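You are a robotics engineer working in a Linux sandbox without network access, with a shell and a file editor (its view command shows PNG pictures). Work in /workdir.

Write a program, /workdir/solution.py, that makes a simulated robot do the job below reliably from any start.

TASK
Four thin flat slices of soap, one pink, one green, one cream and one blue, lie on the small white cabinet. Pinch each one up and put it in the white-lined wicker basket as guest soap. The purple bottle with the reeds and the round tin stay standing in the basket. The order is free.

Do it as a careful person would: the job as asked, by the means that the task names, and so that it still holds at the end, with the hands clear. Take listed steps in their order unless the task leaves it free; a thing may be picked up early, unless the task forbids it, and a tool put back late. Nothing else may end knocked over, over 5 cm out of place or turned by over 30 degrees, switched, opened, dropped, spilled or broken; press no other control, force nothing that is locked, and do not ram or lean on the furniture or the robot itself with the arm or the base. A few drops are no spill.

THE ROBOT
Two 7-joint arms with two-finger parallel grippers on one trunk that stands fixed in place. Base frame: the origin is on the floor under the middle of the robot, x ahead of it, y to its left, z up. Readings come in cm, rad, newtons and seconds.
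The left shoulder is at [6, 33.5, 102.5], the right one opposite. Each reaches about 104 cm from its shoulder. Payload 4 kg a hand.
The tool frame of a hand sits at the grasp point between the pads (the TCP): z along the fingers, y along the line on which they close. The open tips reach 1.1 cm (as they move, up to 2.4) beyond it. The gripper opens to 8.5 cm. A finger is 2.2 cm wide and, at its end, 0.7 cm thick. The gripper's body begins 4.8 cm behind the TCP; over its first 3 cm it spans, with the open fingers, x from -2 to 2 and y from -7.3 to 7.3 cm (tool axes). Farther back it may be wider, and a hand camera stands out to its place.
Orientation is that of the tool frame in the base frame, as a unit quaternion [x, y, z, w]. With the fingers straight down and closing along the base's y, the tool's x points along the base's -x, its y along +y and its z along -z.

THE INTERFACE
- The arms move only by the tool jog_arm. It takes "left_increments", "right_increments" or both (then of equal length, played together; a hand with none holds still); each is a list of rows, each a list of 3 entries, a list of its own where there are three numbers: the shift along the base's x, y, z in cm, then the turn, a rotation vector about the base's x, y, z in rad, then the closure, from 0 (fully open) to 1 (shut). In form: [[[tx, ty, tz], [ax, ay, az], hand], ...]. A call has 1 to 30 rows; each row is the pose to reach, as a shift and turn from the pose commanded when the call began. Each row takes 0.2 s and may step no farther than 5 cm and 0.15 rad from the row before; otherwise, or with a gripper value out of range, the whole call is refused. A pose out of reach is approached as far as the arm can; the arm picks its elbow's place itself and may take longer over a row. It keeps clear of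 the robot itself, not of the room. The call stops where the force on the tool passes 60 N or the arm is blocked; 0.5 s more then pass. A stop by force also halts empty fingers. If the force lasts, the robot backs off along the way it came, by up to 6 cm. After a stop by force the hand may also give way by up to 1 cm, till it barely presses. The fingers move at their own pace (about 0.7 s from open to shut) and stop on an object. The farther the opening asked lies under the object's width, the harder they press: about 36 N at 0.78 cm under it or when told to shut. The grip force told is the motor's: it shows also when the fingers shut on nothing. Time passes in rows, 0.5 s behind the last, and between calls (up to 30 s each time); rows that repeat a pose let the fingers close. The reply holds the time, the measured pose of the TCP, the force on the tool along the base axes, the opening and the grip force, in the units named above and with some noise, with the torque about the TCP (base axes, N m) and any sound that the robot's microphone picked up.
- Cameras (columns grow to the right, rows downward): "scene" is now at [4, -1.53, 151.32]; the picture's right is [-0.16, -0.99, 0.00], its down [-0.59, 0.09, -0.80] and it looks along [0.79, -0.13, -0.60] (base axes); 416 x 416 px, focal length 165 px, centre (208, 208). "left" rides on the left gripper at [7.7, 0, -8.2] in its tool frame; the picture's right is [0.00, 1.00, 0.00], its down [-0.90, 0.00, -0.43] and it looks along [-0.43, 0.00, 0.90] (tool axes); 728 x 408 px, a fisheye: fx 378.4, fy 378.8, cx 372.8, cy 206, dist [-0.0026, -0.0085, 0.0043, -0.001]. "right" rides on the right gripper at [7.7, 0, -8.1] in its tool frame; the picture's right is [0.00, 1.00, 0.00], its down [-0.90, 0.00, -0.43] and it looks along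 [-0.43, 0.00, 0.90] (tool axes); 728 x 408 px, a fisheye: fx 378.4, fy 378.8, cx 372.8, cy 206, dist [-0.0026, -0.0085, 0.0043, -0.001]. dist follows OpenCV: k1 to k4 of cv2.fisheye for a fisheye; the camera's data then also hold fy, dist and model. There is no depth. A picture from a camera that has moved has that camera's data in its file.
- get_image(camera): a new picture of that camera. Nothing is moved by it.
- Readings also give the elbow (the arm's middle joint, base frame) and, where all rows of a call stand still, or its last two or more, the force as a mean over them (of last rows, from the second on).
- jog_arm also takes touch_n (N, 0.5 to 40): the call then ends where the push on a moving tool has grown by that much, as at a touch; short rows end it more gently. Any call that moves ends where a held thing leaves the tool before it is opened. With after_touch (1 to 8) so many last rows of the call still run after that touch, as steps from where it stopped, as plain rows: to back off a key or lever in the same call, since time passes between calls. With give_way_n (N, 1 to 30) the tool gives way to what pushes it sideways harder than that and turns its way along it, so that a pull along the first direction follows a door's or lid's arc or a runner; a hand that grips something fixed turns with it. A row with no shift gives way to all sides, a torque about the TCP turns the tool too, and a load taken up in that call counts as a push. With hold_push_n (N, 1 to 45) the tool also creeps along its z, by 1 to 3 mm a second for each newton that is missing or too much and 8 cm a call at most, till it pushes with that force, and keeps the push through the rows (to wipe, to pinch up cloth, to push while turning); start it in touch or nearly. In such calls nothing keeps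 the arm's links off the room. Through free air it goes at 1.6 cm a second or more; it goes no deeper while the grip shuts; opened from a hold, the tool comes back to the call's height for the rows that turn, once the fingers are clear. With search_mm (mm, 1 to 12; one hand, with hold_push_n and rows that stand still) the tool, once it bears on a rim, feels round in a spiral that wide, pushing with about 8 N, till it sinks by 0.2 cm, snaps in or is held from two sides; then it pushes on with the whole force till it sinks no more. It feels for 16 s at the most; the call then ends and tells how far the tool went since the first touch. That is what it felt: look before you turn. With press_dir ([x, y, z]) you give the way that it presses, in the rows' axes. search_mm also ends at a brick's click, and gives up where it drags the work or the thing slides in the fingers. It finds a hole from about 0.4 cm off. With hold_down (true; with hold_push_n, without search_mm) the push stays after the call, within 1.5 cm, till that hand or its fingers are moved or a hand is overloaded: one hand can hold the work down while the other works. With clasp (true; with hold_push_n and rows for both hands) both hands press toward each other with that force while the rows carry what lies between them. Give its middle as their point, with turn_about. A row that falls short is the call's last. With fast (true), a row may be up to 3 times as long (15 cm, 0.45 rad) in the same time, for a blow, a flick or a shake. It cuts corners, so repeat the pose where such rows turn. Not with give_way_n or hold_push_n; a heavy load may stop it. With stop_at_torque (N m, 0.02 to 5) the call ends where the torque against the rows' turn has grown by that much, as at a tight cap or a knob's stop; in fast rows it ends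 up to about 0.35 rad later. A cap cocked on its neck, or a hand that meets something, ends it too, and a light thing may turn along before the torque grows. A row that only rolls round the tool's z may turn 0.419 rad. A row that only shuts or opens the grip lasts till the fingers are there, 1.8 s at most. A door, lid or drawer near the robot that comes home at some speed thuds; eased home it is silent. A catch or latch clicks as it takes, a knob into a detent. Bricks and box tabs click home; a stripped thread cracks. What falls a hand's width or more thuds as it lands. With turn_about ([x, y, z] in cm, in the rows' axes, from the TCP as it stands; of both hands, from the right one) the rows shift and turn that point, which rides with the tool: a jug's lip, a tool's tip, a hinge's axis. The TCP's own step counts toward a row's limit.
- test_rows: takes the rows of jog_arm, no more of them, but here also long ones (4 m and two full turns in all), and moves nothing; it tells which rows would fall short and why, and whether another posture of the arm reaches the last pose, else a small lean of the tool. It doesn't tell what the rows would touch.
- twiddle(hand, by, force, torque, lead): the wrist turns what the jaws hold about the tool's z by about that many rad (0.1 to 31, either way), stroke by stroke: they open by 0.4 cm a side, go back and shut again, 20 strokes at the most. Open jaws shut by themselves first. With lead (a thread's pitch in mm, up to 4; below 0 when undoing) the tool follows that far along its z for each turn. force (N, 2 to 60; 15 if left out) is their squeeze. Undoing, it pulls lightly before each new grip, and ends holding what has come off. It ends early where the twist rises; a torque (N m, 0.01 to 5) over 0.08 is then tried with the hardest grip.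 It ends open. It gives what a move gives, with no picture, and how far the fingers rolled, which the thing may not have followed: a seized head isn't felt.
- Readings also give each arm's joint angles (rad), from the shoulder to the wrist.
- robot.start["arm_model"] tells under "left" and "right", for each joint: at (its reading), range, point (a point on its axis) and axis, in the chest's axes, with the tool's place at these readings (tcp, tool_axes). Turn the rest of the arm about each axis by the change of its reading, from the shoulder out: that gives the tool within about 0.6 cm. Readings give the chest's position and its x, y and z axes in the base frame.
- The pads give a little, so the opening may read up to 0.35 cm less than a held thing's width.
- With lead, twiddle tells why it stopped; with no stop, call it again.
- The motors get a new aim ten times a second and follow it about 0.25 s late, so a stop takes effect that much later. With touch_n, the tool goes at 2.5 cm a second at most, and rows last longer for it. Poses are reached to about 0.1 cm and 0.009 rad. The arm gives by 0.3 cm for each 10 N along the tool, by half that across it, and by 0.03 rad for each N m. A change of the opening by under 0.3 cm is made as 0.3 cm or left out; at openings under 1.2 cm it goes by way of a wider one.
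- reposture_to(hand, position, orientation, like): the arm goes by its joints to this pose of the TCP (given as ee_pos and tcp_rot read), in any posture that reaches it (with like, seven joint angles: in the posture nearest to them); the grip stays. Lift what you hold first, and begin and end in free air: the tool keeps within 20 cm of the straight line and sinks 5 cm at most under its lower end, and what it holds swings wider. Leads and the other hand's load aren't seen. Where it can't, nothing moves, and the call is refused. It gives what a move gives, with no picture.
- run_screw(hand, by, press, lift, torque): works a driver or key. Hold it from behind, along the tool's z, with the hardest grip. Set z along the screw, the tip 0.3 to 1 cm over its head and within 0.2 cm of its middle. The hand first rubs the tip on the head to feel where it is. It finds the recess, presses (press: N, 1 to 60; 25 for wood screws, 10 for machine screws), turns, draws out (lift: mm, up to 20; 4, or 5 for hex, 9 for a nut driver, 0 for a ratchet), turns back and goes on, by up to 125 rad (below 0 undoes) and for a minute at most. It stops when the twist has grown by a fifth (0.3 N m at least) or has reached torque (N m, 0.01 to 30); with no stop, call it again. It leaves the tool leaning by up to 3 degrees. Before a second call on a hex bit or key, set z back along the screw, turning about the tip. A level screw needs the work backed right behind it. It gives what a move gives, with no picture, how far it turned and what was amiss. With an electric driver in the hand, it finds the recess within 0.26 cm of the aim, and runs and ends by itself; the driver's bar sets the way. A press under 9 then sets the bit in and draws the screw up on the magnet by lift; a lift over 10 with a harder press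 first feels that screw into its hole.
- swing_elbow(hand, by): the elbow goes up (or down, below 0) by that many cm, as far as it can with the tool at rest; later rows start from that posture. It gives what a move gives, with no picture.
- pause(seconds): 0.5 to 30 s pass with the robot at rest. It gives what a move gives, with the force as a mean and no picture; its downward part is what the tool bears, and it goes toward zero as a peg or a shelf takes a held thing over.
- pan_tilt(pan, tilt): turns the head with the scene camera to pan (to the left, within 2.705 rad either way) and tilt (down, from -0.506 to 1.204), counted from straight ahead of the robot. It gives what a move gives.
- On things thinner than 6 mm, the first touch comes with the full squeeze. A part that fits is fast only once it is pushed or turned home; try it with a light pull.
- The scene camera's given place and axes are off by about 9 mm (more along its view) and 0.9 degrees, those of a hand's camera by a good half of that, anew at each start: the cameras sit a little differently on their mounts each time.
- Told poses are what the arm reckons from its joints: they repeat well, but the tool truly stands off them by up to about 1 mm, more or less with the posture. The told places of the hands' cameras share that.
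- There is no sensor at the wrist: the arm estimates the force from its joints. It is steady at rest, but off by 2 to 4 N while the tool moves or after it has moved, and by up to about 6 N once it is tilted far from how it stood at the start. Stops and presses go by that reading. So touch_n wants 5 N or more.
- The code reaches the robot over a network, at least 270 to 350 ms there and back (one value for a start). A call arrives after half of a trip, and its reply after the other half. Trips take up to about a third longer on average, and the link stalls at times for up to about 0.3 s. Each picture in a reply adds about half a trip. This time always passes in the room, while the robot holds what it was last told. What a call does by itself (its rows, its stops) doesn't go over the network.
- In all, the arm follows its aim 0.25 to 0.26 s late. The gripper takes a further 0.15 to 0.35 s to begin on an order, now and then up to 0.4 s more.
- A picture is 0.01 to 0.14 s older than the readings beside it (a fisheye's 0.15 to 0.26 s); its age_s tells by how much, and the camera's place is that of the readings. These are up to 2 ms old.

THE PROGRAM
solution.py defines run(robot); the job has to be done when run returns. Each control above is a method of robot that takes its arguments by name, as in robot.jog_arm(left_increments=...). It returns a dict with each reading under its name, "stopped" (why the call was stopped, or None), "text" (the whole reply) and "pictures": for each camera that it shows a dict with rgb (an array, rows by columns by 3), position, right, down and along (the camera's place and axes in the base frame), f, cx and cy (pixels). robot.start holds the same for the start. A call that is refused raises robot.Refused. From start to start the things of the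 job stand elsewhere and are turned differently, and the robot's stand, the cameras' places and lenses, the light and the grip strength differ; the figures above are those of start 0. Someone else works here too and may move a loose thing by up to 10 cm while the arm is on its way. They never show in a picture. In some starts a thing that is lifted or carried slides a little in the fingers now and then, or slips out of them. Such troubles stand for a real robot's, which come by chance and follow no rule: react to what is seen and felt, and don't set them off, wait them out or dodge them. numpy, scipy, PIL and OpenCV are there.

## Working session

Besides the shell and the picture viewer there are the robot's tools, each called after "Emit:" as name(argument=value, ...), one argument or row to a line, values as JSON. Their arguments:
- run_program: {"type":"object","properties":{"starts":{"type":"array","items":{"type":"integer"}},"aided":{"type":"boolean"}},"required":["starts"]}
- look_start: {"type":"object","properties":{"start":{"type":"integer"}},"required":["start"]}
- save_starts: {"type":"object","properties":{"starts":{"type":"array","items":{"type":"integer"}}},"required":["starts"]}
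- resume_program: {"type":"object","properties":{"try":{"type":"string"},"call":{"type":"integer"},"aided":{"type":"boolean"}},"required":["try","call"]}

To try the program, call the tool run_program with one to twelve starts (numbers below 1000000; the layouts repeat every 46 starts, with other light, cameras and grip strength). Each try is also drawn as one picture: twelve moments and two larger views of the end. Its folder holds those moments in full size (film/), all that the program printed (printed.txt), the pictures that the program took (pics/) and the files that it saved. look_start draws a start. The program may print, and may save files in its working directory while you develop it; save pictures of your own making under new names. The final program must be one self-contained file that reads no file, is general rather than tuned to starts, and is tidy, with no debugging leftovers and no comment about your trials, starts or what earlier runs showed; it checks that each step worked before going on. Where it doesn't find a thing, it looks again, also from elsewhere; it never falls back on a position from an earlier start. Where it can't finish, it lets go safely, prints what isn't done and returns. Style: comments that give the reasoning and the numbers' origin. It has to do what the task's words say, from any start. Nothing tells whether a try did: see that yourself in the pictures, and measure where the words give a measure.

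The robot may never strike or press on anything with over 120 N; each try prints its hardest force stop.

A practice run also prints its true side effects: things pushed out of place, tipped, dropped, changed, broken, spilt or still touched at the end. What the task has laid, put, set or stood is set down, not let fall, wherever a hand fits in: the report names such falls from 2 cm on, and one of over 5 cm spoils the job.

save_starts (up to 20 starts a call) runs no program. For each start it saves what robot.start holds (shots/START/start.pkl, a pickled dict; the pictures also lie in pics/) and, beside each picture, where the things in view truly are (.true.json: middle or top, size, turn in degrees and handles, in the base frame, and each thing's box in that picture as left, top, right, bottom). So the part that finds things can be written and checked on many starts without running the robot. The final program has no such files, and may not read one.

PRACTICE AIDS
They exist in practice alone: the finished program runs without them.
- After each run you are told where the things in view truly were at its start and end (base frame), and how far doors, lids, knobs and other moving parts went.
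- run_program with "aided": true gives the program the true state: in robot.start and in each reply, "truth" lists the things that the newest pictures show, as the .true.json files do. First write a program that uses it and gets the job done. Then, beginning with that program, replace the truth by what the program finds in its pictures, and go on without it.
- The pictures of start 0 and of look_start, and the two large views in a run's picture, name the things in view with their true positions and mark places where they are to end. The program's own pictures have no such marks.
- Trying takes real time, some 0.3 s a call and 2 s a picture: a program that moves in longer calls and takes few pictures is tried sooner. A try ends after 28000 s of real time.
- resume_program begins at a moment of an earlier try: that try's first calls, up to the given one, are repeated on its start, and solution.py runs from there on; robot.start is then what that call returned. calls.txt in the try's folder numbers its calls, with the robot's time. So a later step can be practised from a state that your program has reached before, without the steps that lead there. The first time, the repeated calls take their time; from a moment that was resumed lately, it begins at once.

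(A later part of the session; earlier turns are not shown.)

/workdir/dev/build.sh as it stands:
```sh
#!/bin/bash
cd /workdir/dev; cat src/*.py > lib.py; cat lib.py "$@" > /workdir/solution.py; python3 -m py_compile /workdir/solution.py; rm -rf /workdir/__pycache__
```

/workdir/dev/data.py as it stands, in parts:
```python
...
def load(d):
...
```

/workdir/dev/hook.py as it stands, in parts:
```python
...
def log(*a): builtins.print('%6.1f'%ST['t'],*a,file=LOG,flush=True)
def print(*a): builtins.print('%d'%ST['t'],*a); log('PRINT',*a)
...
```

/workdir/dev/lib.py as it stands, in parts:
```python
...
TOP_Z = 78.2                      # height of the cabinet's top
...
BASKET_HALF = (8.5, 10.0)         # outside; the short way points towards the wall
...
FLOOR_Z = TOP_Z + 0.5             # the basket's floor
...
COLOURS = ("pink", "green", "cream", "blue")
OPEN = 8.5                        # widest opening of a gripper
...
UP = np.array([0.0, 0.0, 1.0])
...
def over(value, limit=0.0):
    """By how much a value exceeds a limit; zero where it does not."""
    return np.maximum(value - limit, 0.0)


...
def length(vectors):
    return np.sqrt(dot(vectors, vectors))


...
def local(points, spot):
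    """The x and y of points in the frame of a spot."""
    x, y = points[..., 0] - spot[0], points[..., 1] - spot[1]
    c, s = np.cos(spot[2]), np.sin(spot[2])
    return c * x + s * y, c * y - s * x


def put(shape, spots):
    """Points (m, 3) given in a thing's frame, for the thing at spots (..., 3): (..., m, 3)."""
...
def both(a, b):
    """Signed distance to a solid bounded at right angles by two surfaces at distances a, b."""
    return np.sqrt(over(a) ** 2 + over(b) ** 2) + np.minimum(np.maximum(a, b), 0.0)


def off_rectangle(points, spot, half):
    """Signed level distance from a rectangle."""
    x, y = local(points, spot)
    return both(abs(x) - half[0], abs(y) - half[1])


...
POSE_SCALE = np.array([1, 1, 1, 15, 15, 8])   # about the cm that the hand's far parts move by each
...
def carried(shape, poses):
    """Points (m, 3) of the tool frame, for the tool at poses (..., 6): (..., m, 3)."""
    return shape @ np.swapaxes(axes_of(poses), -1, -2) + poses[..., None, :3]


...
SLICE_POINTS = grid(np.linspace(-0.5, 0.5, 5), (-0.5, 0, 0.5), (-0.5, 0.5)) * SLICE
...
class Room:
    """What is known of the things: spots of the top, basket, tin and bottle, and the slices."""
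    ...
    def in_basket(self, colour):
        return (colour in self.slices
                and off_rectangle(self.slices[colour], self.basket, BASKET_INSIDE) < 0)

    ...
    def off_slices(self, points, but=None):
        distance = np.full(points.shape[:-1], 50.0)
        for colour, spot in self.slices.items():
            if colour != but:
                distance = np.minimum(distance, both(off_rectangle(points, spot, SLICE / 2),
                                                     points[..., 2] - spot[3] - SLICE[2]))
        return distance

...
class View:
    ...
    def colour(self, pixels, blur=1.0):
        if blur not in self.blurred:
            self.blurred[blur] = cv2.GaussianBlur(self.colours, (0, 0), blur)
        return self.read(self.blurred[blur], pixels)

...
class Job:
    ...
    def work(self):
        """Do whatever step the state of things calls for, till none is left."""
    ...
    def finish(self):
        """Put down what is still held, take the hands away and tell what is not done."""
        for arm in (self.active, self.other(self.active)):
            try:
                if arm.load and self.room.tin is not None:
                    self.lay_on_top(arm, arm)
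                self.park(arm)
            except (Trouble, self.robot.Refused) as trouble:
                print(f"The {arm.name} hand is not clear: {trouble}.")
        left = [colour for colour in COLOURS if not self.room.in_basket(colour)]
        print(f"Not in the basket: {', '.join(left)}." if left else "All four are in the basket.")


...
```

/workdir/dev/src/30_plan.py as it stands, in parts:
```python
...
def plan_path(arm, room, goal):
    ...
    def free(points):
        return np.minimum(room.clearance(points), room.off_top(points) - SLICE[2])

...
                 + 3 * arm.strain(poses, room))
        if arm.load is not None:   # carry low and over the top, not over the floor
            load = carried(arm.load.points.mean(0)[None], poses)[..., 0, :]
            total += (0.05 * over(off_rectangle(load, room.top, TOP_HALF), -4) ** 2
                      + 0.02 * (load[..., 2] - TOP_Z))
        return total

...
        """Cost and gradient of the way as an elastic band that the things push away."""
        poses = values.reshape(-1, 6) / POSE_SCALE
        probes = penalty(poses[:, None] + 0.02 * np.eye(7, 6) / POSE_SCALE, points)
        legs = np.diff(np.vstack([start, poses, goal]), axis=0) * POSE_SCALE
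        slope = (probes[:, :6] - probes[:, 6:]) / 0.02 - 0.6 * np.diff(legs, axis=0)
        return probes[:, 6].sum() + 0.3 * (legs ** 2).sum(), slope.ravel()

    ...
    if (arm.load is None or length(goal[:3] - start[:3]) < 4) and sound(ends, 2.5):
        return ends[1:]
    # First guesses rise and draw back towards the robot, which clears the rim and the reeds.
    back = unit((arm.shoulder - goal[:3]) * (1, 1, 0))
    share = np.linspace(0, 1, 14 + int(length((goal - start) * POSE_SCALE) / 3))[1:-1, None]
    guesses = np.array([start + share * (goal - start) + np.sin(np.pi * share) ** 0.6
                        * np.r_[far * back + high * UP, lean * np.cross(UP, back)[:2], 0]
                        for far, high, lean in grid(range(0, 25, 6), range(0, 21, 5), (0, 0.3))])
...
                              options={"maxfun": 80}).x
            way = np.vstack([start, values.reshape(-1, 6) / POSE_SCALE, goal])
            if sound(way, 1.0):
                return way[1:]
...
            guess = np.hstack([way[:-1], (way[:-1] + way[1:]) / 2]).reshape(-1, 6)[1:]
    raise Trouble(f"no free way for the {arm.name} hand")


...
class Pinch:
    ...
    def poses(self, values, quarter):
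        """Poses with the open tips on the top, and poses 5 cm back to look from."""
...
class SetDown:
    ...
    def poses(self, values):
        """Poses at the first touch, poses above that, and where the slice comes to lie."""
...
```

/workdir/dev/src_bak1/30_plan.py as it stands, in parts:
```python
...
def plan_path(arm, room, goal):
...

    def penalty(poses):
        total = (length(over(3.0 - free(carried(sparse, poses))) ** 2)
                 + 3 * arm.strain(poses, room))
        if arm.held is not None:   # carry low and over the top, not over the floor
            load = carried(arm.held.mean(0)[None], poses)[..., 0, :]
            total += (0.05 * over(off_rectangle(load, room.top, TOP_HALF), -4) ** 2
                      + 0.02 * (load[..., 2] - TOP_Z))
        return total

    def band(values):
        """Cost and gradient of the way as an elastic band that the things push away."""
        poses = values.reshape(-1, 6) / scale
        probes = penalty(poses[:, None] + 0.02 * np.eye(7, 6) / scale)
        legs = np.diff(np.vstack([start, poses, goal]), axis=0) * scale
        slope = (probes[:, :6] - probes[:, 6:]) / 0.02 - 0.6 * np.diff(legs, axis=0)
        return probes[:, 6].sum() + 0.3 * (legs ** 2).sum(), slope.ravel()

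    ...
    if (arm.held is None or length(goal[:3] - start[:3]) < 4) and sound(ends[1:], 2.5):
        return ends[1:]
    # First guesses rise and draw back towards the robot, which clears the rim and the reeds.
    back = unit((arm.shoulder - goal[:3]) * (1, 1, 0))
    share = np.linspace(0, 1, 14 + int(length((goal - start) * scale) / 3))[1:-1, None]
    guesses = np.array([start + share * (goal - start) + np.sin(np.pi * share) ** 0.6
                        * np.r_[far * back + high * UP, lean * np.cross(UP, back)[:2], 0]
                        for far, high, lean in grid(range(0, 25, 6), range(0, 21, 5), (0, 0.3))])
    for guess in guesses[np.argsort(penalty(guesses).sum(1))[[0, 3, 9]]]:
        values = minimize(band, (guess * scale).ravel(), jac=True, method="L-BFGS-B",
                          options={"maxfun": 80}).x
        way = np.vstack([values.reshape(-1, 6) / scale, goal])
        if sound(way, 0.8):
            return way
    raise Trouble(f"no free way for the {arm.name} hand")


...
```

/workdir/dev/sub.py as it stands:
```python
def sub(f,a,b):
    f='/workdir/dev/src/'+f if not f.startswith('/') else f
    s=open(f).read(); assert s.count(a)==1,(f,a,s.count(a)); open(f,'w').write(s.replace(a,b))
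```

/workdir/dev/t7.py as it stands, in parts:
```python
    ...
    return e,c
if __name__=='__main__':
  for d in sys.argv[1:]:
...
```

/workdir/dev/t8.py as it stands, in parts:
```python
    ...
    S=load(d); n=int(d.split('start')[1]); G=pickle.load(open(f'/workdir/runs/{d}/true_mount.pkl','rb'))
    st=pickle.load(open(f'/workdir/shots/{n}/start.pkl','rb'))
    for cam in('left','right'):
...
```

```bash
cd /workdir/dev && python3 - <<'E'
from sub import sub
sub('30_plan.py','''    def penalty(poses):
        total = (length(over(3.0 - free(carried(sparse, poses))) ** 2)
''','''    def penalty(poses, points):
        total = (length(over(3.0 - free(carried(points, poses))) ** 2)
''')
sub('30_plan.py','    def band(values):','    def band(values, points):')
sub('30_plan.py','penalty(poses[:, None] + 0.02 * np.eye(7, 6) / POSE_SCALE)','penalty(poses[:, None] + 0.02 * np.eye(7, 6) / POSE_SCALE, points)')
sub('30_plan.py','''    for guess in guesses[np.argsort(penalty(guesses).sum(1))[[0, 3, 9]]]:
        for _ in range(3):
            values = minimize(band, (guess * POSE_SCALE).ravel(), jac=True, method="L-BFGS-B",
''','''    for guess in guesses[np.argsort(penalty(guesses, sparse).sum(1))[[0, 3, 9]]]:
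        for points in (sparse, shape):
            values = minimize(band, (guess * POSE_SCALE).ravel(), (points,), "L-BFGS-B", jac=True,
''')
sub('30_plan.py','''            # The band may have cut a corner between two poses: put new ones in between.
''','''            # A corner may have got between two poses or two points: go on with more of both.
''')
E
./build.sh hook.py; python3 - <<'E'
import json,numpy as np
for n in range(34):
    T=[]
    for c in('scene','left','right'): T+=json.load(open(f'/workdir/shots/{n}/pics/000_{c}.true.json'))['things']
    so=[o for o in T if o['name']=='soap end'][:4]; b=[o for o in T if o['name']=='wicker basket']
    print(n,[ (o.get('centre') or o.get('top'))[:2] for o in b[:1]],[(*o['centre'][:2],int(o['yaw'])) for o in so])
E
```

```text
0 [[71.5, 4.5]] [(74.8, -15.5, -2), (65.4, -13.0, 143), (71.8, -10.2, 20), (69.0, 16.7, 90)]
1 [[70.6, -0.5]] [(77.6, -20.1, 52), (67.1, -15.4, -111), (70.0, -21.6, 137), (82.8, 12.0, 92)]
2 [] [(91.4, -18.2, 117), (77.2, -12.7, -179), (89.1, -9.8, -13), (84.2, 16.7, 90)]
3 [] [(87.1, -15.5, -73), (76.8, -18.1, 36), (77.1, -12.7, 175), (82.7, 16.7, 90)]
4 [] [(85.6, -15.4, 114), (75.4, -17.5, -31), (77.7, -9.5, -77), (83.2, 16.7, 90)]
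5 [] [(73.9, -13.2, -12), (87.1, -12.5, 167), (73.1, -7.9, 3), (78.3, 21.7, 90)]
6 [[75.8, 9.5]] [(76.3, -9.5, -89), (85.5, -11.8, -45), (86.0, -4.6, 134), (73.3, 21.7, 90)]
7 [] [(85.2, -13.2, -17), (74.9, -18.0, 90), (75.7, -12.3, -153), (78.4, 16.7, 90)]
8 [[76.1, 4.5]] [(65.4, -15.3, 176), (77.3, -12.1, 2), (70.7, -14.2, -102), (73.6, 16.7, 90)]
9 [] [(79.0, -22.9, 160), (72.9, -19.4, -90), (85.6, -14.4, 38), (73.0, 12.5, 2)]
10 [[60.5, 9.5]] [(72.8, -11.1, -87), (59.1, -13.1, 164), (66.9, -4.3, -14), (58.0, 21.7, 90)]
11 [[70.8, -0.5]] [(71.3, -18.8, 53), (64.8, -23.0, 90), (79.2, -15.2, -63), (68.3, 11.7, 90)]
12 [] [(70.2, -11.6, 160), (79.7, -17.8, 70), (86.5, -15.1, -13), (79.5, 16.7, 90)]
13 [] [(70.9, -15.1, 13), (85.7, -17.2, -62), (86.1, -9.9, -114), (79.3, 16.7, 90)]
14 [] [(86.8, -23.2, -176), (70.9, -18.6, 62), (77.7, -15.6, -114), (79.2, 11.7, 90)]
15 [] [(88.5, -6.8, -46), (81.8, -11.7, 81), (79.9, -5.7, 99), (78.2, 21.7, 90)]
16 [] [(87.1, -5.6, -179), (76.5, -8.0, -34), (87.2, -12.4, -125), (78.3, 21.7, 90)]
17 [] [(84.9, -16.7, 138), (71.5, -12.8, -145), (78.8, -13.3, -91), (79.4, 16.7, 90)]
18 [] [(79.9, -14.1, 122), (70.7, -13.8, -69), (85.6, -12.6, -173), (78.8, 16.7, 90)]
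19 [] [(77.8, -10.6, 144), (70.3, -12.4, -108), (84.4, -11.2, 143), (78.4, 16.7, 90)]
20 [] [(83.4, -16.6, -31), (72.8, -19.3, 23), (83.0, -22.5, 105), (78.5, 11.7, 90)]
21 [] [(81.4, -5.1, 163), (74.2, -8.9, 94), (86.7, -10.2, -19), (79.0, 21.7, 90)]
22 [] [(85.1, -17.9, -70), (75.0, -17.5, -85), (91.1, -12.5, 174), (83.8, 16.7, 90)]
23 [[76.6, 4.5]] [(73.8, -11.9, 128), (70.6, -18.0, 90), (83.7, -13.9, 31), (74.1, 16.7, 90)]
24 [[76.0, -0.5]] [(83.2, -15.6, -10), (71.9, -16.0, -12), (82.2, -22.4, 109), (73.5, 11.7, 90)]
25 [] [(69.1, 53.8, -28), (76.4, 54.1, -26), (61.9, 44.6, 111), (47.2, 70.8, 135)]
26 [] [(67.0, -12.0, -68), (81.6, -15.6, -34), (78.6, -9.6, -140), (73.9, 16.7, 90)]
27 [] [(84.9, -18.3, 63), (88.5, -12.6, -162), (76.8, -16.8, -10), (82.7, 16.7, 90)]
28 [] [(87.5, -16.7, 174), (85.6, -9.6, -16), (78.5, -16.2, 138), (84.2, 17.8, -180)]
29 [] [(80.7, -8.9, 9), (79.5, -15.4, 106), (91.1, -12.4, -170), (84.2, 16.7, 90)]
30 [[70.6, -0.5]] [(70.5, -16.5, 39), (70.1, -23.5, -168), (80.3, -18.8, -169), (68.1, 11.7, 90)]
31 [] [(88.8, -16.7, -148), (88.9, -10.8, -91), (84.8, -10.0, -95), (82.8, 16.7, 90)]
32 [] [(71.0, -7.0, 31), (77.6, -11.3, -142), (86.0, -7.2, 0), (79.2, 21.7, 90)]
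33 [] [(84.8, -21.3, 28), (76.7, -16.6, -13), (82.5, -15.1, -110), (77.3, 11.7, 90)]
```

```bash
cd /workdir/dev && cat > stress.py <<'E'
"""offline planning stress test: kinematic robot, truth instead of vision. stress.py from to [mode]"""
import sys,time,pickle,builtins,lib
from lib import *
np.set_printoptions(precision=1,suppress=True,linewidth=220)
class Refused(Exception): pass
class Fake:
    Refused=Refused
    def __init__(s,n): s.start=pickle.load(open(f'/workdir/shots/{n}/start.pkl','rb'))
class KArm(Arm):
    pose=None; gap=OPEN
    def jog(s,poses,**k): s.pose=poses[-1].copy(); s.gap=s.load.width if s.load else s.opening; s.reply={'stopped':None}
    def check_reach(s,p): pass
    def feel(s,goal,beyond): s.pose=goal.copy(); return 0.
    def grip(s,o): s.opening=o; s.gap=o+.8 if round(o+.8,1) in(2.6,4.0) and s.gap>o+.9 else o
def layout(seed,mode):
    g=np.random.default_rng(seed); r=Room(); n=0
    top=np.array([g.choice([63.7,68.7,73.7,78.8,83.85],p=[.05,.05,.2,.4,.3]),g.choice([-5.5,-.5,4.5]),0.])
    if g.random()<.08: top=np.array([59.6,59.06,.785])+np.r_[g.uniform(-4,2,2),0]; n=25
    f=np.r_[put([(g.uniform(-3.3,3),5,0)],top)[0,:2],top[2]]
    if top[0]>83 and f[0]>83: top[1]=-.5; f[1]=4.5
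    r.top=top; r.basket=f+(0,0,.052); r.tin=np.r_[put([[-1,1.5,0]],f)[0,:2],top[2]-.21]; r.bottle=np.r_[put([[4,-4,0]],f)[0,:2],0]
    for c in COLOURS:
        while True:
            if c=='blue' and mode=='usual': s=np.r_[put([(-2.5,12.2,0)],f)[0,:2],top[2]+np.pi/2,TOP_Z]; break
            s=np.r_[put([(g.uniform(-9.2,9.2),g.uniform(-18,18),0)],top)[0,:2],g.uniform(-3.14,3.14),TOP_Z]
            P=put(SLICE_POINTS,s[:3])+(TOP_Z+.5)*UP
            if off_rectangle(P,r.basket,BASKET_HALF).min()>(1.5 if mode=='usual' else .5) and r.off_slices(P).min()>(1.5 if mode=='usual' else .5): break
        r.slices[c]=s
    return r,n
class KJob(Job):
    def __init__(s,seed,mode):
        s.true,n=layout(seed,mode); Job.__init__(s,Fake(n)); s.log=[]
        for a in s.arms: p=a.pose; a.__class__=KArm; a.pose=p
        lib.find_basket=lambda v:(s.true.basket,2); lib.fit_basket=lambda v,b:b; lib.find_top=lambda v,b:(s.true.top,1); lib.find_bottle=lambda v,b:(s.true.bottle,1); lib.find_tin=lambda v,b,c:(s.true.tin,1); lib.tin_in_place=lambda v,r:True
        lib.find_slices=lambda v,room,cs,inside=False,near=None:{c:(s.true.slices[c].copy(),.8) for c in cs if c in s.true.slices and s.true.in_basket(c)==inside}
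        lib.print=lambda t:s.log.append('\n    '+t) if 'All four' not in t and (not s.log or t not in s.log[-1]) else None
    def calibrate(s,v): s.mounts={1:1}
    def look(s,a): return None
    def take(s,p): s.log.append('%s%s%d:%.1f'%(p.colour[0],p.arm.name[0].upper(),p.quarter,p.cost)); Job.take(s,p); del s.true.slices[p.colour]
    def lay(s,a,d): c=a.load.colour; s.log.append(('in:%.1f/%d |'%(d.cost,d.spot[3]-FLOOR_Z+.5) if d.inside else 'relay:%.1f'%d.cost)); Job.lay(s,a,d); s.true.slices[c]=d.spot
    def nudge(s,n): s.log.append('NUDGE %s:%.1f'%(n.colour[0],n.cost)); Job.nudge(s,n); s.true.slices[n.colour]=n.goal
if __name__=='__main__':
    mode=sys.argv[3] if len(sys.argv)>3 else 'usual'
    for seed in range(int(sys.argv[1]),int(sys.argv[2])):
        t=time.time(); j=KJob(seed,mode); first=dict(j.true.slices); j.work(); j.finish()
        bad=[c for c in COLOURS if not j.room.in_basket(c)]
        builtins.print(seed,j.true.top,'%.1f'%local(j.true.basket,j.true.top)[0],*j.log,*[(c,np.r_[local(first[c],j.true.basket),first[c][2]]) for c in bad],'%ds'%(time.time()-t),flush=True)
E
export OMP_NUM_THREADS=1 OPENBLAS_NUM_THREADS=1; (timeout 560 python3 stress.py 0 25 usual > /tmp/s1.txt 2>&1 & timeout 560 python3 stress.py 100 125 wild > /tmp/s2.txt 2>&1; wait); cat /tmp/s1.txt /tmp/s2.txt
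```

```text
0 [55.7 59.9  0.8] 2.5 cL2:0.0 in:0.5/0 | pL0:0.0 in:1.2/0 | bL2:0.1 in:1.6/1 | gL2:3.5 in:2.3/0 | 42s
1 [78.8  4.5  0. ] 2.7 gL2:0.1 in:0.6/0 | bL2:0.3 in:1.0/0 | cL1:1.5 in:2.0/1 | pL1:1.6 in:4.7/1 | 40s
2 [73.7 -5.5  0. ] -2.7 gR2:0.0 in:0.5/0 | pR0:0.0 in:1.1/0 | bL2:0.1 in:1.6/1 | cR2:2.9 in:2.5/1 | 39s
3 [68.7 -5.5  0. ] 0.4 pR0:0.0 in:0.4/0 | cR2:0.0 in:1.2/0 | bL2:0.1 in:1.6/1 | gL0:0.3 in:2.2/0 | 41s
4 [83.8  4.5  0. ] -2.8 bL2:0.2 in:0.2/0 | pL2:0.3 in:1.5/0 | gL2:1.8 in:2.2/1 | cR1:6.6 relay:0.1 cL2:0.1 in:3.3/0 | 54s
5 [83.8 -5.5  0. ] -1.5 pL0:0.3 in:0.7/0 | bL0:0.5 in:1.6/0 | cR1:0.5 in:2.4/1 | gR3:0.6 in:4.7/2 | 42s
6 [78.8 -0.5  0. ] -0.9 bL2:0.1 in:0.2/0 | gL0:0.4 in:1.3/0 | pR2:0.0 in:1.9/1 | cL1:0.8 in:3.2/1 | 41s
7 [78.8  4.5  0. ] -1.9 bL2:0.1 in:0.2/0 | gL0:0.4 in:1.3/0 | cL3:0.4 in:2.1/1 | pR0:2.8 relay:0.2 pL0:0.0 in:2.3/0 | 49s
8 [78.8 -5.5  0. ] 1.7 cL2:0.1 in:0.5/0 | bL2:0.2 in:1.0/0 | pR2:0.0 in:2.0/1 | gR1:0.5 relay:0.0 gL0:0.1 in:2.5/1 | 50s
9 [83.8 -0.5  0. ] 1.6 gL0:0.5 in:1.1/0 | bL0:1.3 in:2.2/1 | cL2:1.8 in:4.1/0 | pR2:0.2 relay:0.0 pL0:0.1 in:3.9/1 | 49s
10 [83.8 -5.5  0. ] -2.4 bL0:0.3 in:0.4/0 | cR2:0.1 in:2.3/1 | pR2:0.2 in:2.9/0 | gR1:0.6 relay:0.1 gL2:0.2 in:3.3/1 | 52s
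11 [73.7  4.5  0. ] -3.1 bL2:0.1 in:0.2/0 | pL0:0.1 in:1.1/0 | cR0:0.0 in:1.8/1 | gL1:1.9 in:2.3/0 | 39s
100 [83.8 -5.5  0. ] -3.0 bR0:0.0 in:0.5/0 | gR2:1.4 in:2.0/1 | cL3:3.6 in:1.8/0 | 
    Trouble: no hand gets at the pink slice. 
    Not in the basket: pink. ('pink', array([11.6, -2.1,  1.8])) 51s
101 [83.8 -0.5  0. ] 0.4 gL2:0.4 in:0.8/0 | bL3:0.5 in:2.0/0 | pL1:1.1 in:2.4/1 | cR2:1.1 in:6.5/2 | 39s
102 [73.7 -0.5  0. ] -1.4 bR2:0.0 in:0.5/0 | gL1:0.5 in:1.3/0 | pR0:0.1 in:2.0/1 | cL2:8.3 in:2.6/0 | 38s
103 [78.8 -5.5  0. ] 2.1 gL0:0.2 in:0.5/0 | pR3:0.6 in:2.6/1 | bR3:0.7 relay:0.0 bL2:0.1 in:2.0/0 | cR0:0.7 in:4.8/1 | 53s
104 [83.8 -0.5  0. ] -2.5 cL0:0.5 in:0.9/0 | gR2:3.2 in:2.1/1 | pR2:3.4 relay:0.0 pL0:0.2 in:1.7/0 | 
    Trouble: no hand gets at the blue slice. 
    Not in the basket: blue. ('blue', array([11.9,  9.3, -0.1])) 68s
105 [78.8  4.5  0. ] -0.1 bL0:1.3 in:0.4/0 | pL1:2.6 in:1.4/0 | cR0:0.2 in:3.2/1 | gR0:1.6 in:4.9/2 | 42s
106 [83.8 -0.5  0. ] -0.4 gL0:0.4 in:0.9/0 | pR3:1.1 relay:0.1 pL2:0.1 in:1.9/1 | bL1:4.0 in:3.0/0 | cR2:3.0 relay:0.1 cL0:0.1 in:3.4/1 | 62s
107 [78.8  4.5  0. ] 1.3 pL2:0.1 in:0.5/0 | cL0:0.4 in:1.4/0 | gL1:1.8 in:2.1/1 | bR2:0.1 relay:0.2 bL0:0.0 in:2.9/0 | 48s
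108 [83.8  4.5  0. ] -1.1 pL2:0.2 in:0.6/0 | gL0:0.5 in:1.3/0 | cR2:0.2 relay:0.1 cL2:0.1 in:1.9/1 | bR2:0.2 relay:0.1 bL2:0.1 in:2.6/1 | 64s
109 [78.8 -5.5  0. ] -1.2 pR0:0.0 in:0.5/0 | bR0:0.0 in:1.7/1 | gR0:0.3 in:2.8/0 | 
    Trouble: no hand gets at the cream slice. 
    Not in the basket: cream. ('cream', array([  9.1, -12.6,  -3. ])) 51s
```

```bash
cd /workdir/dev; ./build.sh hook.py; grep -h inhand ../runs/01[236]*/log.txt | sed 's/.*inhand \[//; s/\].*//' | python3 -c "
import sys,numpy as np
a=np.array([[float(x) for x in l.split()] for l in sys.stdin]); print(len(a),abs(a).max(0),a.std(0)); print(a[abs(a).max(1)>.55])"
```

```text
94 [0.36 0.31 0.71] [0.15096584 0.12463587 0.14623214]
[[-0.35 -0.1   0.71]]
```

Emit:
run_program(
  starts=[52,62,109,156,203,250,297,344,391,438,486,533],
  aided=true,
)

```text
start 52: the program ran to its end; ended at 420 s after 194 calls; force stops 0; side effects: none; picture: runs/017_start52/film.png
truly, at the start (base frame, cm): soap end middle [76.3, -9.5, 78.7], turned -89.0 degrees; soap end middle [85.5, -11.8, 78.7], turned -45.0 degrees; soap end middle [86.0, -4.6, 78.7], turned 134.0 degrees; soap end middle [73.3, 21.7, 78.7], turned 90.0 degrees; diffuser flower middle [79.4, 4.4, 88.9], turned -20.0 degrees
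truly, at the end (base frame, cm): soap end middle [79.6, 15.4, 80.2], turned -7.0 degrees; wicker basket top [75.9, 9.6, 78.7], turned 0.0 degrees; soap end middle [77.1, 16.6, 79.2], turned -92.0 degrees; soap end middle [80.1, 15.9, 79.2], turned 97.0 degrees; hair band middle [60.8, 59.5, 85.0], its own corners [[57.5, 59.3, 75.0], [61.7, 59.0, 74.6], [63.7, 60.8, 78.0], [59.2, 60.6, 77.5]], 11% lying open; basin tap lever middle [80.0, -49.8, 92.1], turned to -0.0 degrees (shut 0.0, open 25.0); sweatshirt middle [71.9, 66.8, 98.8], its own corners (two of the hem, then the upper outer ends) [[60.8, 79.8, 58.0], [83.8, 53.5, 69.1], [85.8, 75.3, 127.8], [74.2, 85.3, 126.9]], the middle of its top edge [78.8, 78.8, 127.8], 25% lying open; tap head middle [84.3, -49.8, 90.9], turned to -0.0 degrees (shut -40.0, open 40.0); toothbrush middle [85.7, -36.9, 89.9], turned -23.0 degrees; toothbrush middle [86.5, -33.1, 90.0], turned -59.0 degrees; pop-up plug middle [68.9, -49.5, 71.7], slid to -0.0 (shut 0.0, open 1.1); toothbrush middle [87.5, -36.9, 89.8], turned 29.0 degrees
truly, parts that move: basin tap lever turns from 0 (shut) to 25 (open) degrees: -0 at the start, -0 to -0 on the way, -0 at the end; tap head turns from -40 (shut) to 40 (open) degrees: -0 at the start, -0 to -0 on the way, -0 at the end; pop-up plug slides from 0 (shut) to 11 (open) mm: -0 at the start, -0 to -0 on the way, -0 at the end
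420 All four are in the basket.

start 62: the program ran to its end; ended at 327 s after 157 calls; force stops 0; side effects: none; picture: runs/017_start62/film.png
truly, at the start (base frame, cm): soap end middle [87.1, -5.6, 78.7], turned -179.0 degrees; soap end middle [76.5, -8.0, 78.7], turned -34.0 degrees; soap end middle [87.2, -12.4, 78.7], turned -125.0 degrees; soap end middle [78.3, 21.7, 78.7], turned 90.0 degrees
truly, at the end (base frame, cm): soap end middle [81.7, 14.5, 79.7], turned 95.0 degrees; wicker basket top [80.8, 9.5, 78.7], turned 0.0 degrees; soap end middle [85.2, 15.7, 80.2], turned -79.0 degrees; soap end middle [81.5, 17.4, 79.2], turned -175.0 degrees; soap end middle [85.2, 15.7, 79.2], turned 98.0 degrees; hair band middle [65.8, 59.5, 85.0], its own corners [[62.5, 59.3, 75.0], [66.7, 59.0, 74.6], [68.7, 60.8, 78.0], [64.2, 60.6, 77.5]], 11% lying open; sweatshirt middle [76.9, 66.8, 98.8], its own corners (two of the hem, then the upper outer ends) [[65.8, 79.8, 58.0], [88.8, 53.5, 69.1], [90.8, 75.3, 127.8], [79.2, 85.3, 126.9]], the middle of its top edge [83.8, 78.8, 127.8], 25% lying open; basin tap lever middle [85.0, -49.8, 92.1], turned to -0.0 degrees (shut 0.0, open 25.0)
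truly, parts that move: basin tap lever turns from 0 (shut) to 25 (open) degrees: -0 at the start, -0 to -0 on the way, -0 at the end
326 All four are in the basket.

start 109: the program ran to its end; ended at 329 s after 155 calls; force stops 0; side effects: none; picture: runs/017_start109/film.png
truly, at the start (base frame, cm): soap end middle [84.9, -16.7, 78.7], turned 138.0 degrees; soap end middle [71.5, -12.8, 78.7], turned -145.0 degrees; soap end middle [78.8, -13.3, 78.7], turned -91.0 degrees; soap end middle [79.4, 16.7, 78.7], turned 90.0 degrees
truly, at the end (base frame, cm): soap end middle [83.2, 12.0, 79.2], turned 96.0 degrees; wicker basket top [81.9, 4.5, 78.7], turned 0.0 degrees; soap end middle [86.5, 10.1, 80.2], turned -99.0 degrees; soap end middle [84.1, 12.0, 80.8], turned 176.0 degrees; soap end middle [86.4, 10.5, 79.2], turned 99.0 degrees; hair band middle [60.8, 54.5, 85.0], its own corners [[57.5, 54.3, 75.0], [61.7, 54.0, 74.6], [63.7, 55.8, 78.0], [59.2, 55.6, 77.5]], 11% lying open; sweatshirt middle [71.9, 61.8, 98.8], its own corners (two of the hem, then the upper outer ends) [[60.8, 74.8, 58.0], [83.8, 48.5, 69.1], [85.8, 70.3, 127.8], [74.2, 80.3, 126.9]], the middle of its top edge [78.8, 73.8, 127.8], 25% lying open; basin tap lever middle [80.0, -54.8, 92.1], turned to -0.0 degrees (shut 0.0, open 25.0); toothbrush middle [85.7, -41.9, 89.9], turned -23.0 degrees; tap head middle [84.3, -54.8, 90.9], turned to -0.0 degrees (shut -40.0, open 40.0); toothbrush middle [86.5, -38.1, 90.0], turned -59.0 degrees; toothbrush middle [87.5, -41.9, 89.8], turned 29.0 degrees
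truly, parts that move: basin tap lever turns from 0 (shut) to 25 (open) degrees: -0 at the start, -0 to -0 on the way, -0 at the end; tap head turns from -40 (shut) to 40 (open) degrees: -0 at the start, -0 to -0 on the way, -0 at the end
328 All four are in the basket.

start 156: the program ran to its end; ended at 393 s after 181 calls; force stops 0; side effects: none; picture: runs/017_start156/film.png
truly, at the start (base frame, cm): soap end middle [79.9, -14.1, 78.7], turned 122.0 degrees; wicker basket top [81.3, 4.5, 78.7], turned 0.0 degrees; soap end middle [70.7, -13.8, 78.7], turned -69.0 degrees; soap end middle [85.6, -12.6, 78.7], turned -173.0 degrees; soap end middle [78.8, 16.7, 78.7], turned 90.0 degrees
truly, at the end (base frame, cm): soap end middle [83.6, 12.3, 80.7], turned 175.0 degrees; wicker basket top [80.9, 4.5, 78.7], turned 1.0 degrees; soap end middle [85.7, 10.0, 79.2], turned -87.0 degrees; soap end middle [86.1, 10.1, 80.2], turned -119.0 degrees; soap end middle [82.3, 11.3, 79.2], turned 95.0 degrees; hair band middle [60.8, 54.5, 85.0], its own corners [[57.5, 54.3, 75.0], [61.7, 54.0, 74.6], [63.7, 55.8, 78.0], [59.2, 55.6, 77.5]], 11% lying open; sweatshirt middle [71.9, 61.8, 98.8], its own corners (two of the hem, then the upper outer ends) [[60.8, 74.8, 58.0], [83.8, 48.5, 69.1], [85.8, 70.3, 127.8], [74.2, 80.3, 126.9]], the middle of its top edge [78.8, 73.8, 127.8], 25% lying open; basin tap lever middle [80.0, -54.8, 92.1], turned to -0.0 degrees (shut 0.0, open 25.0); toothbrush middle [85.7, -41.9, 89.9], turned -23.0 degrees; tap head middle [84.3, -54.8, 90.9], turned to -0.0 degrees (shut -40.0, open 40.0)
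truly, parts that move: basin tap lever turns from 0 (shut) to 25 (open) degrees: -0 at the start, -0 to -0 on the way, -0 at the end; tap head turns from -40 (shut) to 40 (open) degrees: -0 at the start, -0 to -0 on the way, -0 at the end
201 Trouble: the cream slice is not where it was.
392 All four are in the basket.

start 203: the program ran to its end; ended at 384 s after 175 calls; force stops 0; side effects: none; picture: runs/017_start203/film.png
truly, at the start (base frame, cm): soap end middle [77.8, -10.6, 78.7], turned 144.0 degrees; soap end middle [70.3, -12.4, 78.7], turned -108.0 degrees; soap end middle [84.4, -11.2, 78.7], turned 143.0 degrees; soap end middle [78.4, 16.7, 78.7], turned 90.0 degrees
truly, at the end (base frame, cm): soap end middle [85.2, 11.1, 80.2], turned 152.0 degrees; wicker basket top [80.9, 4.5, 78.7], turned 0.0 degrees; soap end middle [82.1, 9.0, 79.7], turned -9.0 degrees; soap end middle [85.3, 10.7, 81.2], turned 168.0 degrees; soap end middle [85.5, 10.5, 79.2], turned 98.0 degrees; hair band middle [60.8, 54.5, 85.0], its own corners [[57.5, 54.3, 75.0], [61.7, 54.0, 74.6], [63.7, 55.8, 78.0], [59.2, 55.6, 77.5]], 11% lying open; sweatshirt middle [71.9, 61.8, 98.8], its own corners (two of the hem, then the upper outer ends) [[60.8, 74.8, 58.0], [83.8, 48.5, 69.1], [85.8, 70.3, 127.8], [74.2, 80.3, 126.9]], the middle of its top edge [78.8, 73.8, 127.8], 25% lying open; basin tap lever middle [80.0, -54.8, 92.1], turned to -0.0 degrees (shut 0.0, open 25.0); toothbrush middle [85.7, -41.9, 89.9], turned -23.0 degrees; tap head middle [84.3, -54.8, 90.9], turned to -0.0 degrees (shut -40.0, open 40.0); toothbrush middle [86.5, -38.1, 90.0], turned -59.0 degrees; toothbrush middle [87.5, -41.9, 89.8], turned 29.0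 degrees; pop-up plug middle [68.9, -54.5, 71.7], slid to -0.0 (shut 0.0, open 1.1)
truly, parts that move: basin tap lever turns from 0 (shut) to 25 (open) degrees: -0 at the start, -0 to -0 on the way, -0 at the end; pop-up plug slides from 0 (shut) to 11 (open) mm: -0 at the start, -0 to -0 on the way, -0 at the end; tap head turns from -40 (shut) to 40 (open) degrees: -0 at the start, -0 to -0 on the way, -0 at the end
383 All four are in the basket.

start 250: the program ran to its end; ended at 376 s after 167 calls; force stops 0; side effects: none; picture: runs/017_start250/film.png
truly, at the start (base frame, cm): soap end middle [83.4, -16.6, 78.7], turned -31.0 degrees; soap end middle [72.8, -19.3, 78.7], turned 23.0 degrees; soap end middle [83.0, -22.5, 78.7], turned 105.0 degrees; soap end middle [78.5, 11.7, 78.7], turned 90.0 degrees
truly, at the end (base frame, cm): soap end middle [85.1, 5.6, 81.2], turned 1.0 degrees; wicker basket top [81.0, -0.5, 78.7], turned 0.0 degrees; soap end middle [82.8, 7.2, 79.7], turned -2.0 degrees; soap end middle [85.8, 4.1, 80.2], turned -180.0 degrees; soap end middle [85.9, 5.0, 79.2], turned 85.0 degrees; hair band middle [60.8, 49.5, 85.0], its own corners [[57.5, 49.3, 75.0], [61.7, 49.0, 74.6], [63.7, 50.8, 78.0], [59.2, 50.6, 77.5]], 11% lying open; sweatshirt middle [71.9, 56.8, 98.8], its own corners (two of the hem, then the upper outer ends) [[60.8, 69.8, 58.0], [83.8, 43.5, 69.1], [85.8, 65.3, 127.8], [74.2, 75.3, 126.9]], the middle of its top edge [78.8, 68.8, 127.8], 25% lying open; basin tap lever middle [80.0, -59.8, 92.1], turned to -0.0 degrees (shut 0.0, open 25.0); toothbrush middle [85.7, -46.9, 89.9], turned -23.0 degrees; toothbrush middle [86.5, -43.1, 90.0], turned -59.0 degrees
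truly, parts that move: basin tap lever turns from 0 (shut) to 25 (open) degrees: -0 at the start, -0 to -0 on the way, -0 at the end
375 All four are in the basket.

start 297: the program ran to its end; ended at 401 s after 192 calls; force stops 0; side effects: none; picture: runs/017_start297/film.png
truly, at the start (base frame, cm): soap end middle [81.4, -5.1, 78.7], turned 163.0 degrees; soap end middle [74.2, -8.9, 78.7], turned 94.0 degrees; soap end middle [86.7, -10.2, 78.7], turned -19.0 degrees; soap end middle [79.0, 21.7, 78.7], turned 90.0 degrees
truly, at the end (base frame, cm): soap end middle [79.9, 15.8, 79.2], turned -85.0 degrees; wicker basket top [81.5, 9.5, 78.7], turned 0.0 degrees; soap end middle [84.9, 15.0, 80.2], turned 166.0 degrees; soap end middle [85.9, 15.4, 79.2], turned -85.0 degrees; soap end middle [83.0, 16.0, 79.2], turned 93.0 degrees; hair band middle [60.8, 59.5, 85.0], its own corners [[57.5, 59.3, 75.0], [61.7, 59.0, 74.6], [63.7, 60.8, 78.0], [59.2, 60.6, 77.5]], 11% lying open; sweatshirt middle [71.9, 66.8, 98.8], its own corners (two of the hem, then the upper outer ends) [[60.8, 79.8, 58.0], [83.8, 53.5, 69.1], [85.8, 75.3, 127.8], [74.2, 85.3, 126.9]], the middle of its top edge [78.8, 78.8, 127.8], 25% lying open; basin tap lever middle [80.0, -49.8, 92.1], turned to -0.0 degrees (shut 0.0, open 25.0); tap head middle [84.3, -49.8, 90.9], turned to -0.0 degrees (shut -40.0, open 40.0); toothbrush middle [85.7, -36.9, 89.9], turned -23.0 degrees; toothbrush middle [86.5, -33.1, 90.0], turned -59.0 degrees; pop-up plug middle [68.9, -49.5, 71.7], slid to -0.0 (shut 0.0, open 1.1); toothbrush middle [87.5, -36.9, 89.8], turned 29.0 degrees
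truly, parts that move: basin tap lever turns from 0 (shut) to 25 (open) degrees: -0 at the start, -0 to -0 on the way, -0 at the end; tap head turns from -40 (shut) to 40 (open) degrees: -0 at the start, -0 to -0 on the way, -0 at the end; pop-up plug slides from 0 (shut) to 11 (open) mm: -0 at the start, -0 to -0 on the way, -0 at the end
400 All four are in the basket.

start 344: the program ran to its end; ended at 471 s after 216 calls; force stops 0; side effects: none; picture: runs/017_start344/film.png
truly, at the start (base frame, cm): soap end middle [85.1, -17.9, 78.7], turned -70.0 degrees; soap end middle [75.0, -17.5, 78.7], turned -85.0 degrees; soap end middle [91.1, -12.5, 78.7], turned 174.0 degrees; soap end middle [83.8, 16.7, 78.7], turned 90.0 degrees
truly, at the end (base frame, cm): soap end middle [91.1, 10.0, 80.2], turned -98.0 degrees; soap end middle [90.9, 11.7, 79.2], turned -52.0 degrees; soap end middle [88.8, 10.7, 80.7], turned -96.0 degrees; soap end middle [87.5, 10.2, 79.2], turned 95.0 degrees; hair band middle [65.8, 54.5, 85.0], its own corners [[62.5, 54.3, 75.0], [66.7, 54.0, 74.6], [68.7, 55.8, 78.0], [64.2, 55.6, 77.5]], 11% lying open; sweatshirt middle [76.9, 61.8, 98.8], its own corners (two of the hem, then the upper outer ends) [[65.8, 74.8, 58.0], [88.8, 48.5, 69.1], [90.8, 70.3, 127.8], [79.2, 80.3, 126.9]], the middle of its top edge [83.8, 73.8, 127.8], 25% lying open; basin tap lever middle [85.0, -54.8, 92.1], turned to -0.0 degrees (shut 0.0, open 25.0)
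truly, parts that move: basin tap lever turns from 0 (shut) to 25 (open) degrees: -0 at the start, -0 to -0 on the way, -0 at the end; pop-up plug slides from 0 (shut) to 11 (open) mm: -0 at the start, -0 to -0 on the way, -0 at the end
470 All four are in the basket.

start 391: the program ran to its end; ended at 360 s after 165 calls; force stops 0; side effects: none; picture: runs/017_start391/film.png
truly, at the start (base frame, cm): soap end middle [73.8, -11.9, 78.7], turned 128.0 degrees; soap end middle [70.6, -18.0, 78.7], turned 90.0 degrees; soap end middle [83.7, -13.9, 78.7], turned 31.0 degrees; soap end middle [74.1, 16.7, 78.7], turned 90.0 degrees; diffuser flower middle [80.2, -0.6, 88.9], turned -20.0 degrees; patterned tin middle [75.6, 6.0, 82.9], turned -12.0 degrees; diffuser reed middle [79.8, 0.8, 89.8], turned -110.0 degrees; diffuser reed middle [80.2, 1.3, 90.0], turned -155.0 degrees; diffuser reed middle [79.8, 0.1, 89.6], turned -65.0 degrees; diffuser reed middle [80.9, 1.3, 90.2], turned 160.0 degrees; diffuser reed middle [81.0, -0.3, 90.8], turned 25.0 degrees; wicker basket middle [76.6, 4.5, 82.6], turned 3.0 degrees; diffuser reed middle [81.4, 0.8, 90.4], turned 115.0 degrees; diffuser reed middle [81.5, 0.2, 90.6], turned 70.0 degrees
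truly, at the end (base frame, cm): soap end middle [81.5, 10.1, 80.2], turned 88.0 degrees; wicker basket top [76.7, 4.6, 78.7], turned 0.0 degrees; soap end middle [78.1, 11.5, 79.2], turned 93.0 degrees; soap end middle [79.1, 11.2, 80.7], turned 80.0 degrees; soap end middle [80.9, 10.7, 79.2], turned 96.0 degrees; hair band middle [60.8, 54.5, 85.0], its own corners [[57.5, 54.3, 75.0], [61.7, 54.0, 74.6], [63.7, 55.8, 78.0], [59.2, 55.6, 77.5]], 11% lying open; sweatshirt middle [71.9, 61.8, 98.8], its own corners (two of the hem, then the upper outer ends) [[60.8, 74.8, 58.0], [83.8, 48.5, 69.1], [85.8, 70.3, 127.8], [74.2, 80.3, 126.9]], the middle of its top edge [78.8, 73.8, 127.8], 25% lying open; basin tap lever middle [80.0, -54.8, 92.1], turned to -0.0 degrees (shut 0.0, open 25.0); toothbrush middle [85.7, -41.9, 89.9], turned -23.0 degrees; tap head middle [84.3, -54.8, 90.9], turned to -0.0 degrees (shut -40.0, open 40.0); toothbrush middle [86.5, -38.1, 90.0], turned -59.0 degrees; toothbrush middle [87.5, -41.9, 89.8], turned 29.0 degrees; pop-up plug middle [68.9, -54.5, 71.7], slid to -0.0 (shut 0.0, open 1.1)
truly, parts that move: basin tap lever turns from 0 (shut) to 25 (open) degrees: -0 at the start, -0 to -0 on the way, -0 at the end; tap head turns from -40 (shut) to 40 (open) degrees: -0 at the start, -0 to -0 on the way, -0 at the end; pop-up plug slides from 0 (shut) to 11 (open) mm: -0 at the start, -0 to -0 on the way, -0 at the end
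359 All four are in the basket.

start 438: the program ran to its end; ended at 368 s after 167 calls; force stops 0; side effects: none; picture: runs/017_start438/film.png
truly, at the start (base frame, cm): soap end middle [83.2, -15.6, 78.7], turned -10.0 degrees; wicker basket top [76.0, -0.5, 78.7], turned 0.0 degrees; soap end middle [71.9, -16.0, 78.7], turned -12.0 degrees; soap end middle [82.2, -22.4, 78.7], turned 109.0 degrees; soap end middle [73.5, 11.7, 78.7], turned 90.0 degrees
truly, at the end (base frame, cm): soap end middle [76.3, 6.4, 80.7], turned -1.0 degrees; wicker basket top [76.2, -0.3, 78.7], turned -1.0 degrees; soap end middle [80.3, 5.6, 80.2], turned -16.0 degrees; soap end middle [76.1, 6.5, 79.2], turned 166.0 degrees; soap end middle [80.5, 6.0, 79.2], turned 96.0 degrees; hair band middle [60.8, 49.5, 85.0], its own corners [[57.5, 49.3, 75.0], [61.7, 49.0, 74.6], [63.7, 50.8, 78.0], [59.2, 50.6, 77.5]], 11% lying open; sweatshirt middle [71.9, 56.8, 98.8], its own corners (two of the hem, then the upper outer ends) [[60.8, 69.8, 58.0], [83.8, 43.5, 69.1], [85.8, 65.3, 127.8], [74.2, 75.3, 126.9]], the middle of its top edge [78.8, 68.8, 127.8], 25% lying open; basin tap lever middle [80.0, -59.8, 92.1], turned to -0.0 degrees (shut 0.0, open 25.0); toothbrush middle [85.7, -46.9, 89.9], turned -23.0 degrees
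truly, parts that move: basin tap lever turns from 0 (shut) to 25 (open) degrees: -0 at the start, -0 to -0 on the way, -0 at the end
367 All four are in the basket.

start 486: the program ran to its end; ended at 383 s after 179 calls; force stops 0; side effects: none; picture: runs/017_start486/film.png
truly, at the start (base frame, cm): soap end middle [67.0, -12.0, 78.7], turned -68.0 degrees; wicker basket top [76.4, 4.5, 78.7], turned 0.0 degrees; soap end middle [81.6, -15.6, 78.7], turned -34.0 degrees; soap end middle [78.6, -9.6, 78.7], turned -140.0 degrees; soap end middle [73.9, 16.7, 78.7], turned 90.0 degrees; patterned tin middle [75.4, 6.0, 82.9], turned -12.0 degrees; diffuser flower middle [80.0, -0.6, 88.9], turned -20.0 degrees
truly, at the end (base frame, cm): soap end middle [80.9, 10.1, 79.2], turned -96.0 degrees; wicker basket top [76.4, 4.5, 78.7], turned 0.0 degrees; soap end middle [80.6, 9.6, 80.2], turned 74.0 degrees; soap end middle [78.4, 11.2, 80.7], turned -106.0 degrees; soap end middle [78.0, 10.5, 79.2], turned 88.0 degrees; hair band middle [55.8, 54.5, 85.0], its own corners [[52.5, 54.3, 75.0], [56.7, 54.0, 74.6], [58.7, 55.8, 78.0], [54.2, 55.6, 77.5]], 11% lying open; sweatshirt middle [66.9, 61.8, 98.8], its own corners (two of the hem, then the upper outer ends) [[55.8, 74.8, 58.0], [78.8, 48.5, 69.1], [80.8, 70.3, 127.8], [69.2, 80.3, 126.9]], the middle of its top edge [73.8, 73.8, 127.8], 25% lying open; basin tap lever middle [75.0, -54.8, 92.1], turned to -0.0 degrees (shut 0.0, open 25.0); toothbrush middle [80.7, -41.9, 89.9], turned -23.0 degrees; tap head middle [79.3, -54.8, 90.9], turned to -0.0 degrees (shut -40.0, open 40.0); toothbrush middle [81.5, -38.1, 90.0], turned -59.0 degrees; toothbrush middle [82.5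, -41.9, 89.8], turned 29.0 degrees; tongue cleaner middle [82.7, -37.0, 91.3], turned 1.0 degrees; toothbrush holder middle [80.2, -39.5, 84.9], turned 0.0 degrees; soap pump middle [79.4, -63.6, 93.5], slid to -0.0 (shut 0.0, open 1.1); pop-up plug middle [63.9, -54.5, 71.7], slid to -0.0 (shut 0.0, open 1.1)
truly, parts that move: basin tap lever turns from 0 (shut) to 25 (open) degrees: -0 at the start, -0 to -0 on the way, -0 at the end; tap head turns from -40 (shut) to 40 (open) degrees: -0 at the start, -0 to -0 on the way, -0 at the end; soap pump slides from 0 (shut) to 11 (open) mm: -0 at the start, -0 to -0 on the way, -0 at the end; pop-up plug slides from 0 (shut) to 11 (open) mm: -0 at the start, -0 to -0 on the way, -0 at the end
382 All four are in the basket.

start 533: the program ran to its end; ended at 407 s after 186 calls; force stops 0; side effects: none; picture: runs/017_start533/film.png
truly, at the start (base frame, cm): soap end middle [84.9, -18.3, 78.7], turned 63.0 degrees; soap end middle [88.5, -12.6, 78.7], turned -162.0 degrees; soap end middle [76.8, -16.8, 78.7], turned -10.0 degrees; soap end middle [82.7, 16.7, 78.7], turned 90.0 degrees
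truly, at the end (base frame, cm): soap end middle [86.8, 12.3, 79.7], turned 16.0 degrees; wicker basket top [85.2, 4.5, 78.7], turned 0.0 degrees; soap end middle [87.7, 10.2, 80.8], turned -92.0 degrees; soap end middle [89.4, 9.2, 79.2], turned 78.0 degrees; soap end middle [91.0, 9.7, 80.2], turned 114.0 degrees; hair band middle [65.8, 54.5, 85.0], its own corners [[62.5, 54.3, 75.0], [66.7, 54.0, 74.6], [68.7, 55.8, 78.0], [64.2, 55.6, 77.5]], 11% lying open; sweatshirt middle [76.9, 61.8, 98.8], its own corners (two of the hem, then the upper outer ends) [[65.8, 74.8, 58.0], [88.8, 48.5, 69.1], [90.8, 70.3, 127.8], [79.2, 80.3, 126.9]], the middle of its top edge [83.8, 73.8, 127.8], 25% lying open; basin tap lever middle [85.0, -54.8, 92.1], turned to -0.0 degrees (shut 0.0, open 25.0)
truly, parts that move: basin tap lever turns from 0 (shut) to 25 (open) degrees: -0 at the start, -0 to -0 on the way, -0 at the end
406 All four are in the basket.
```

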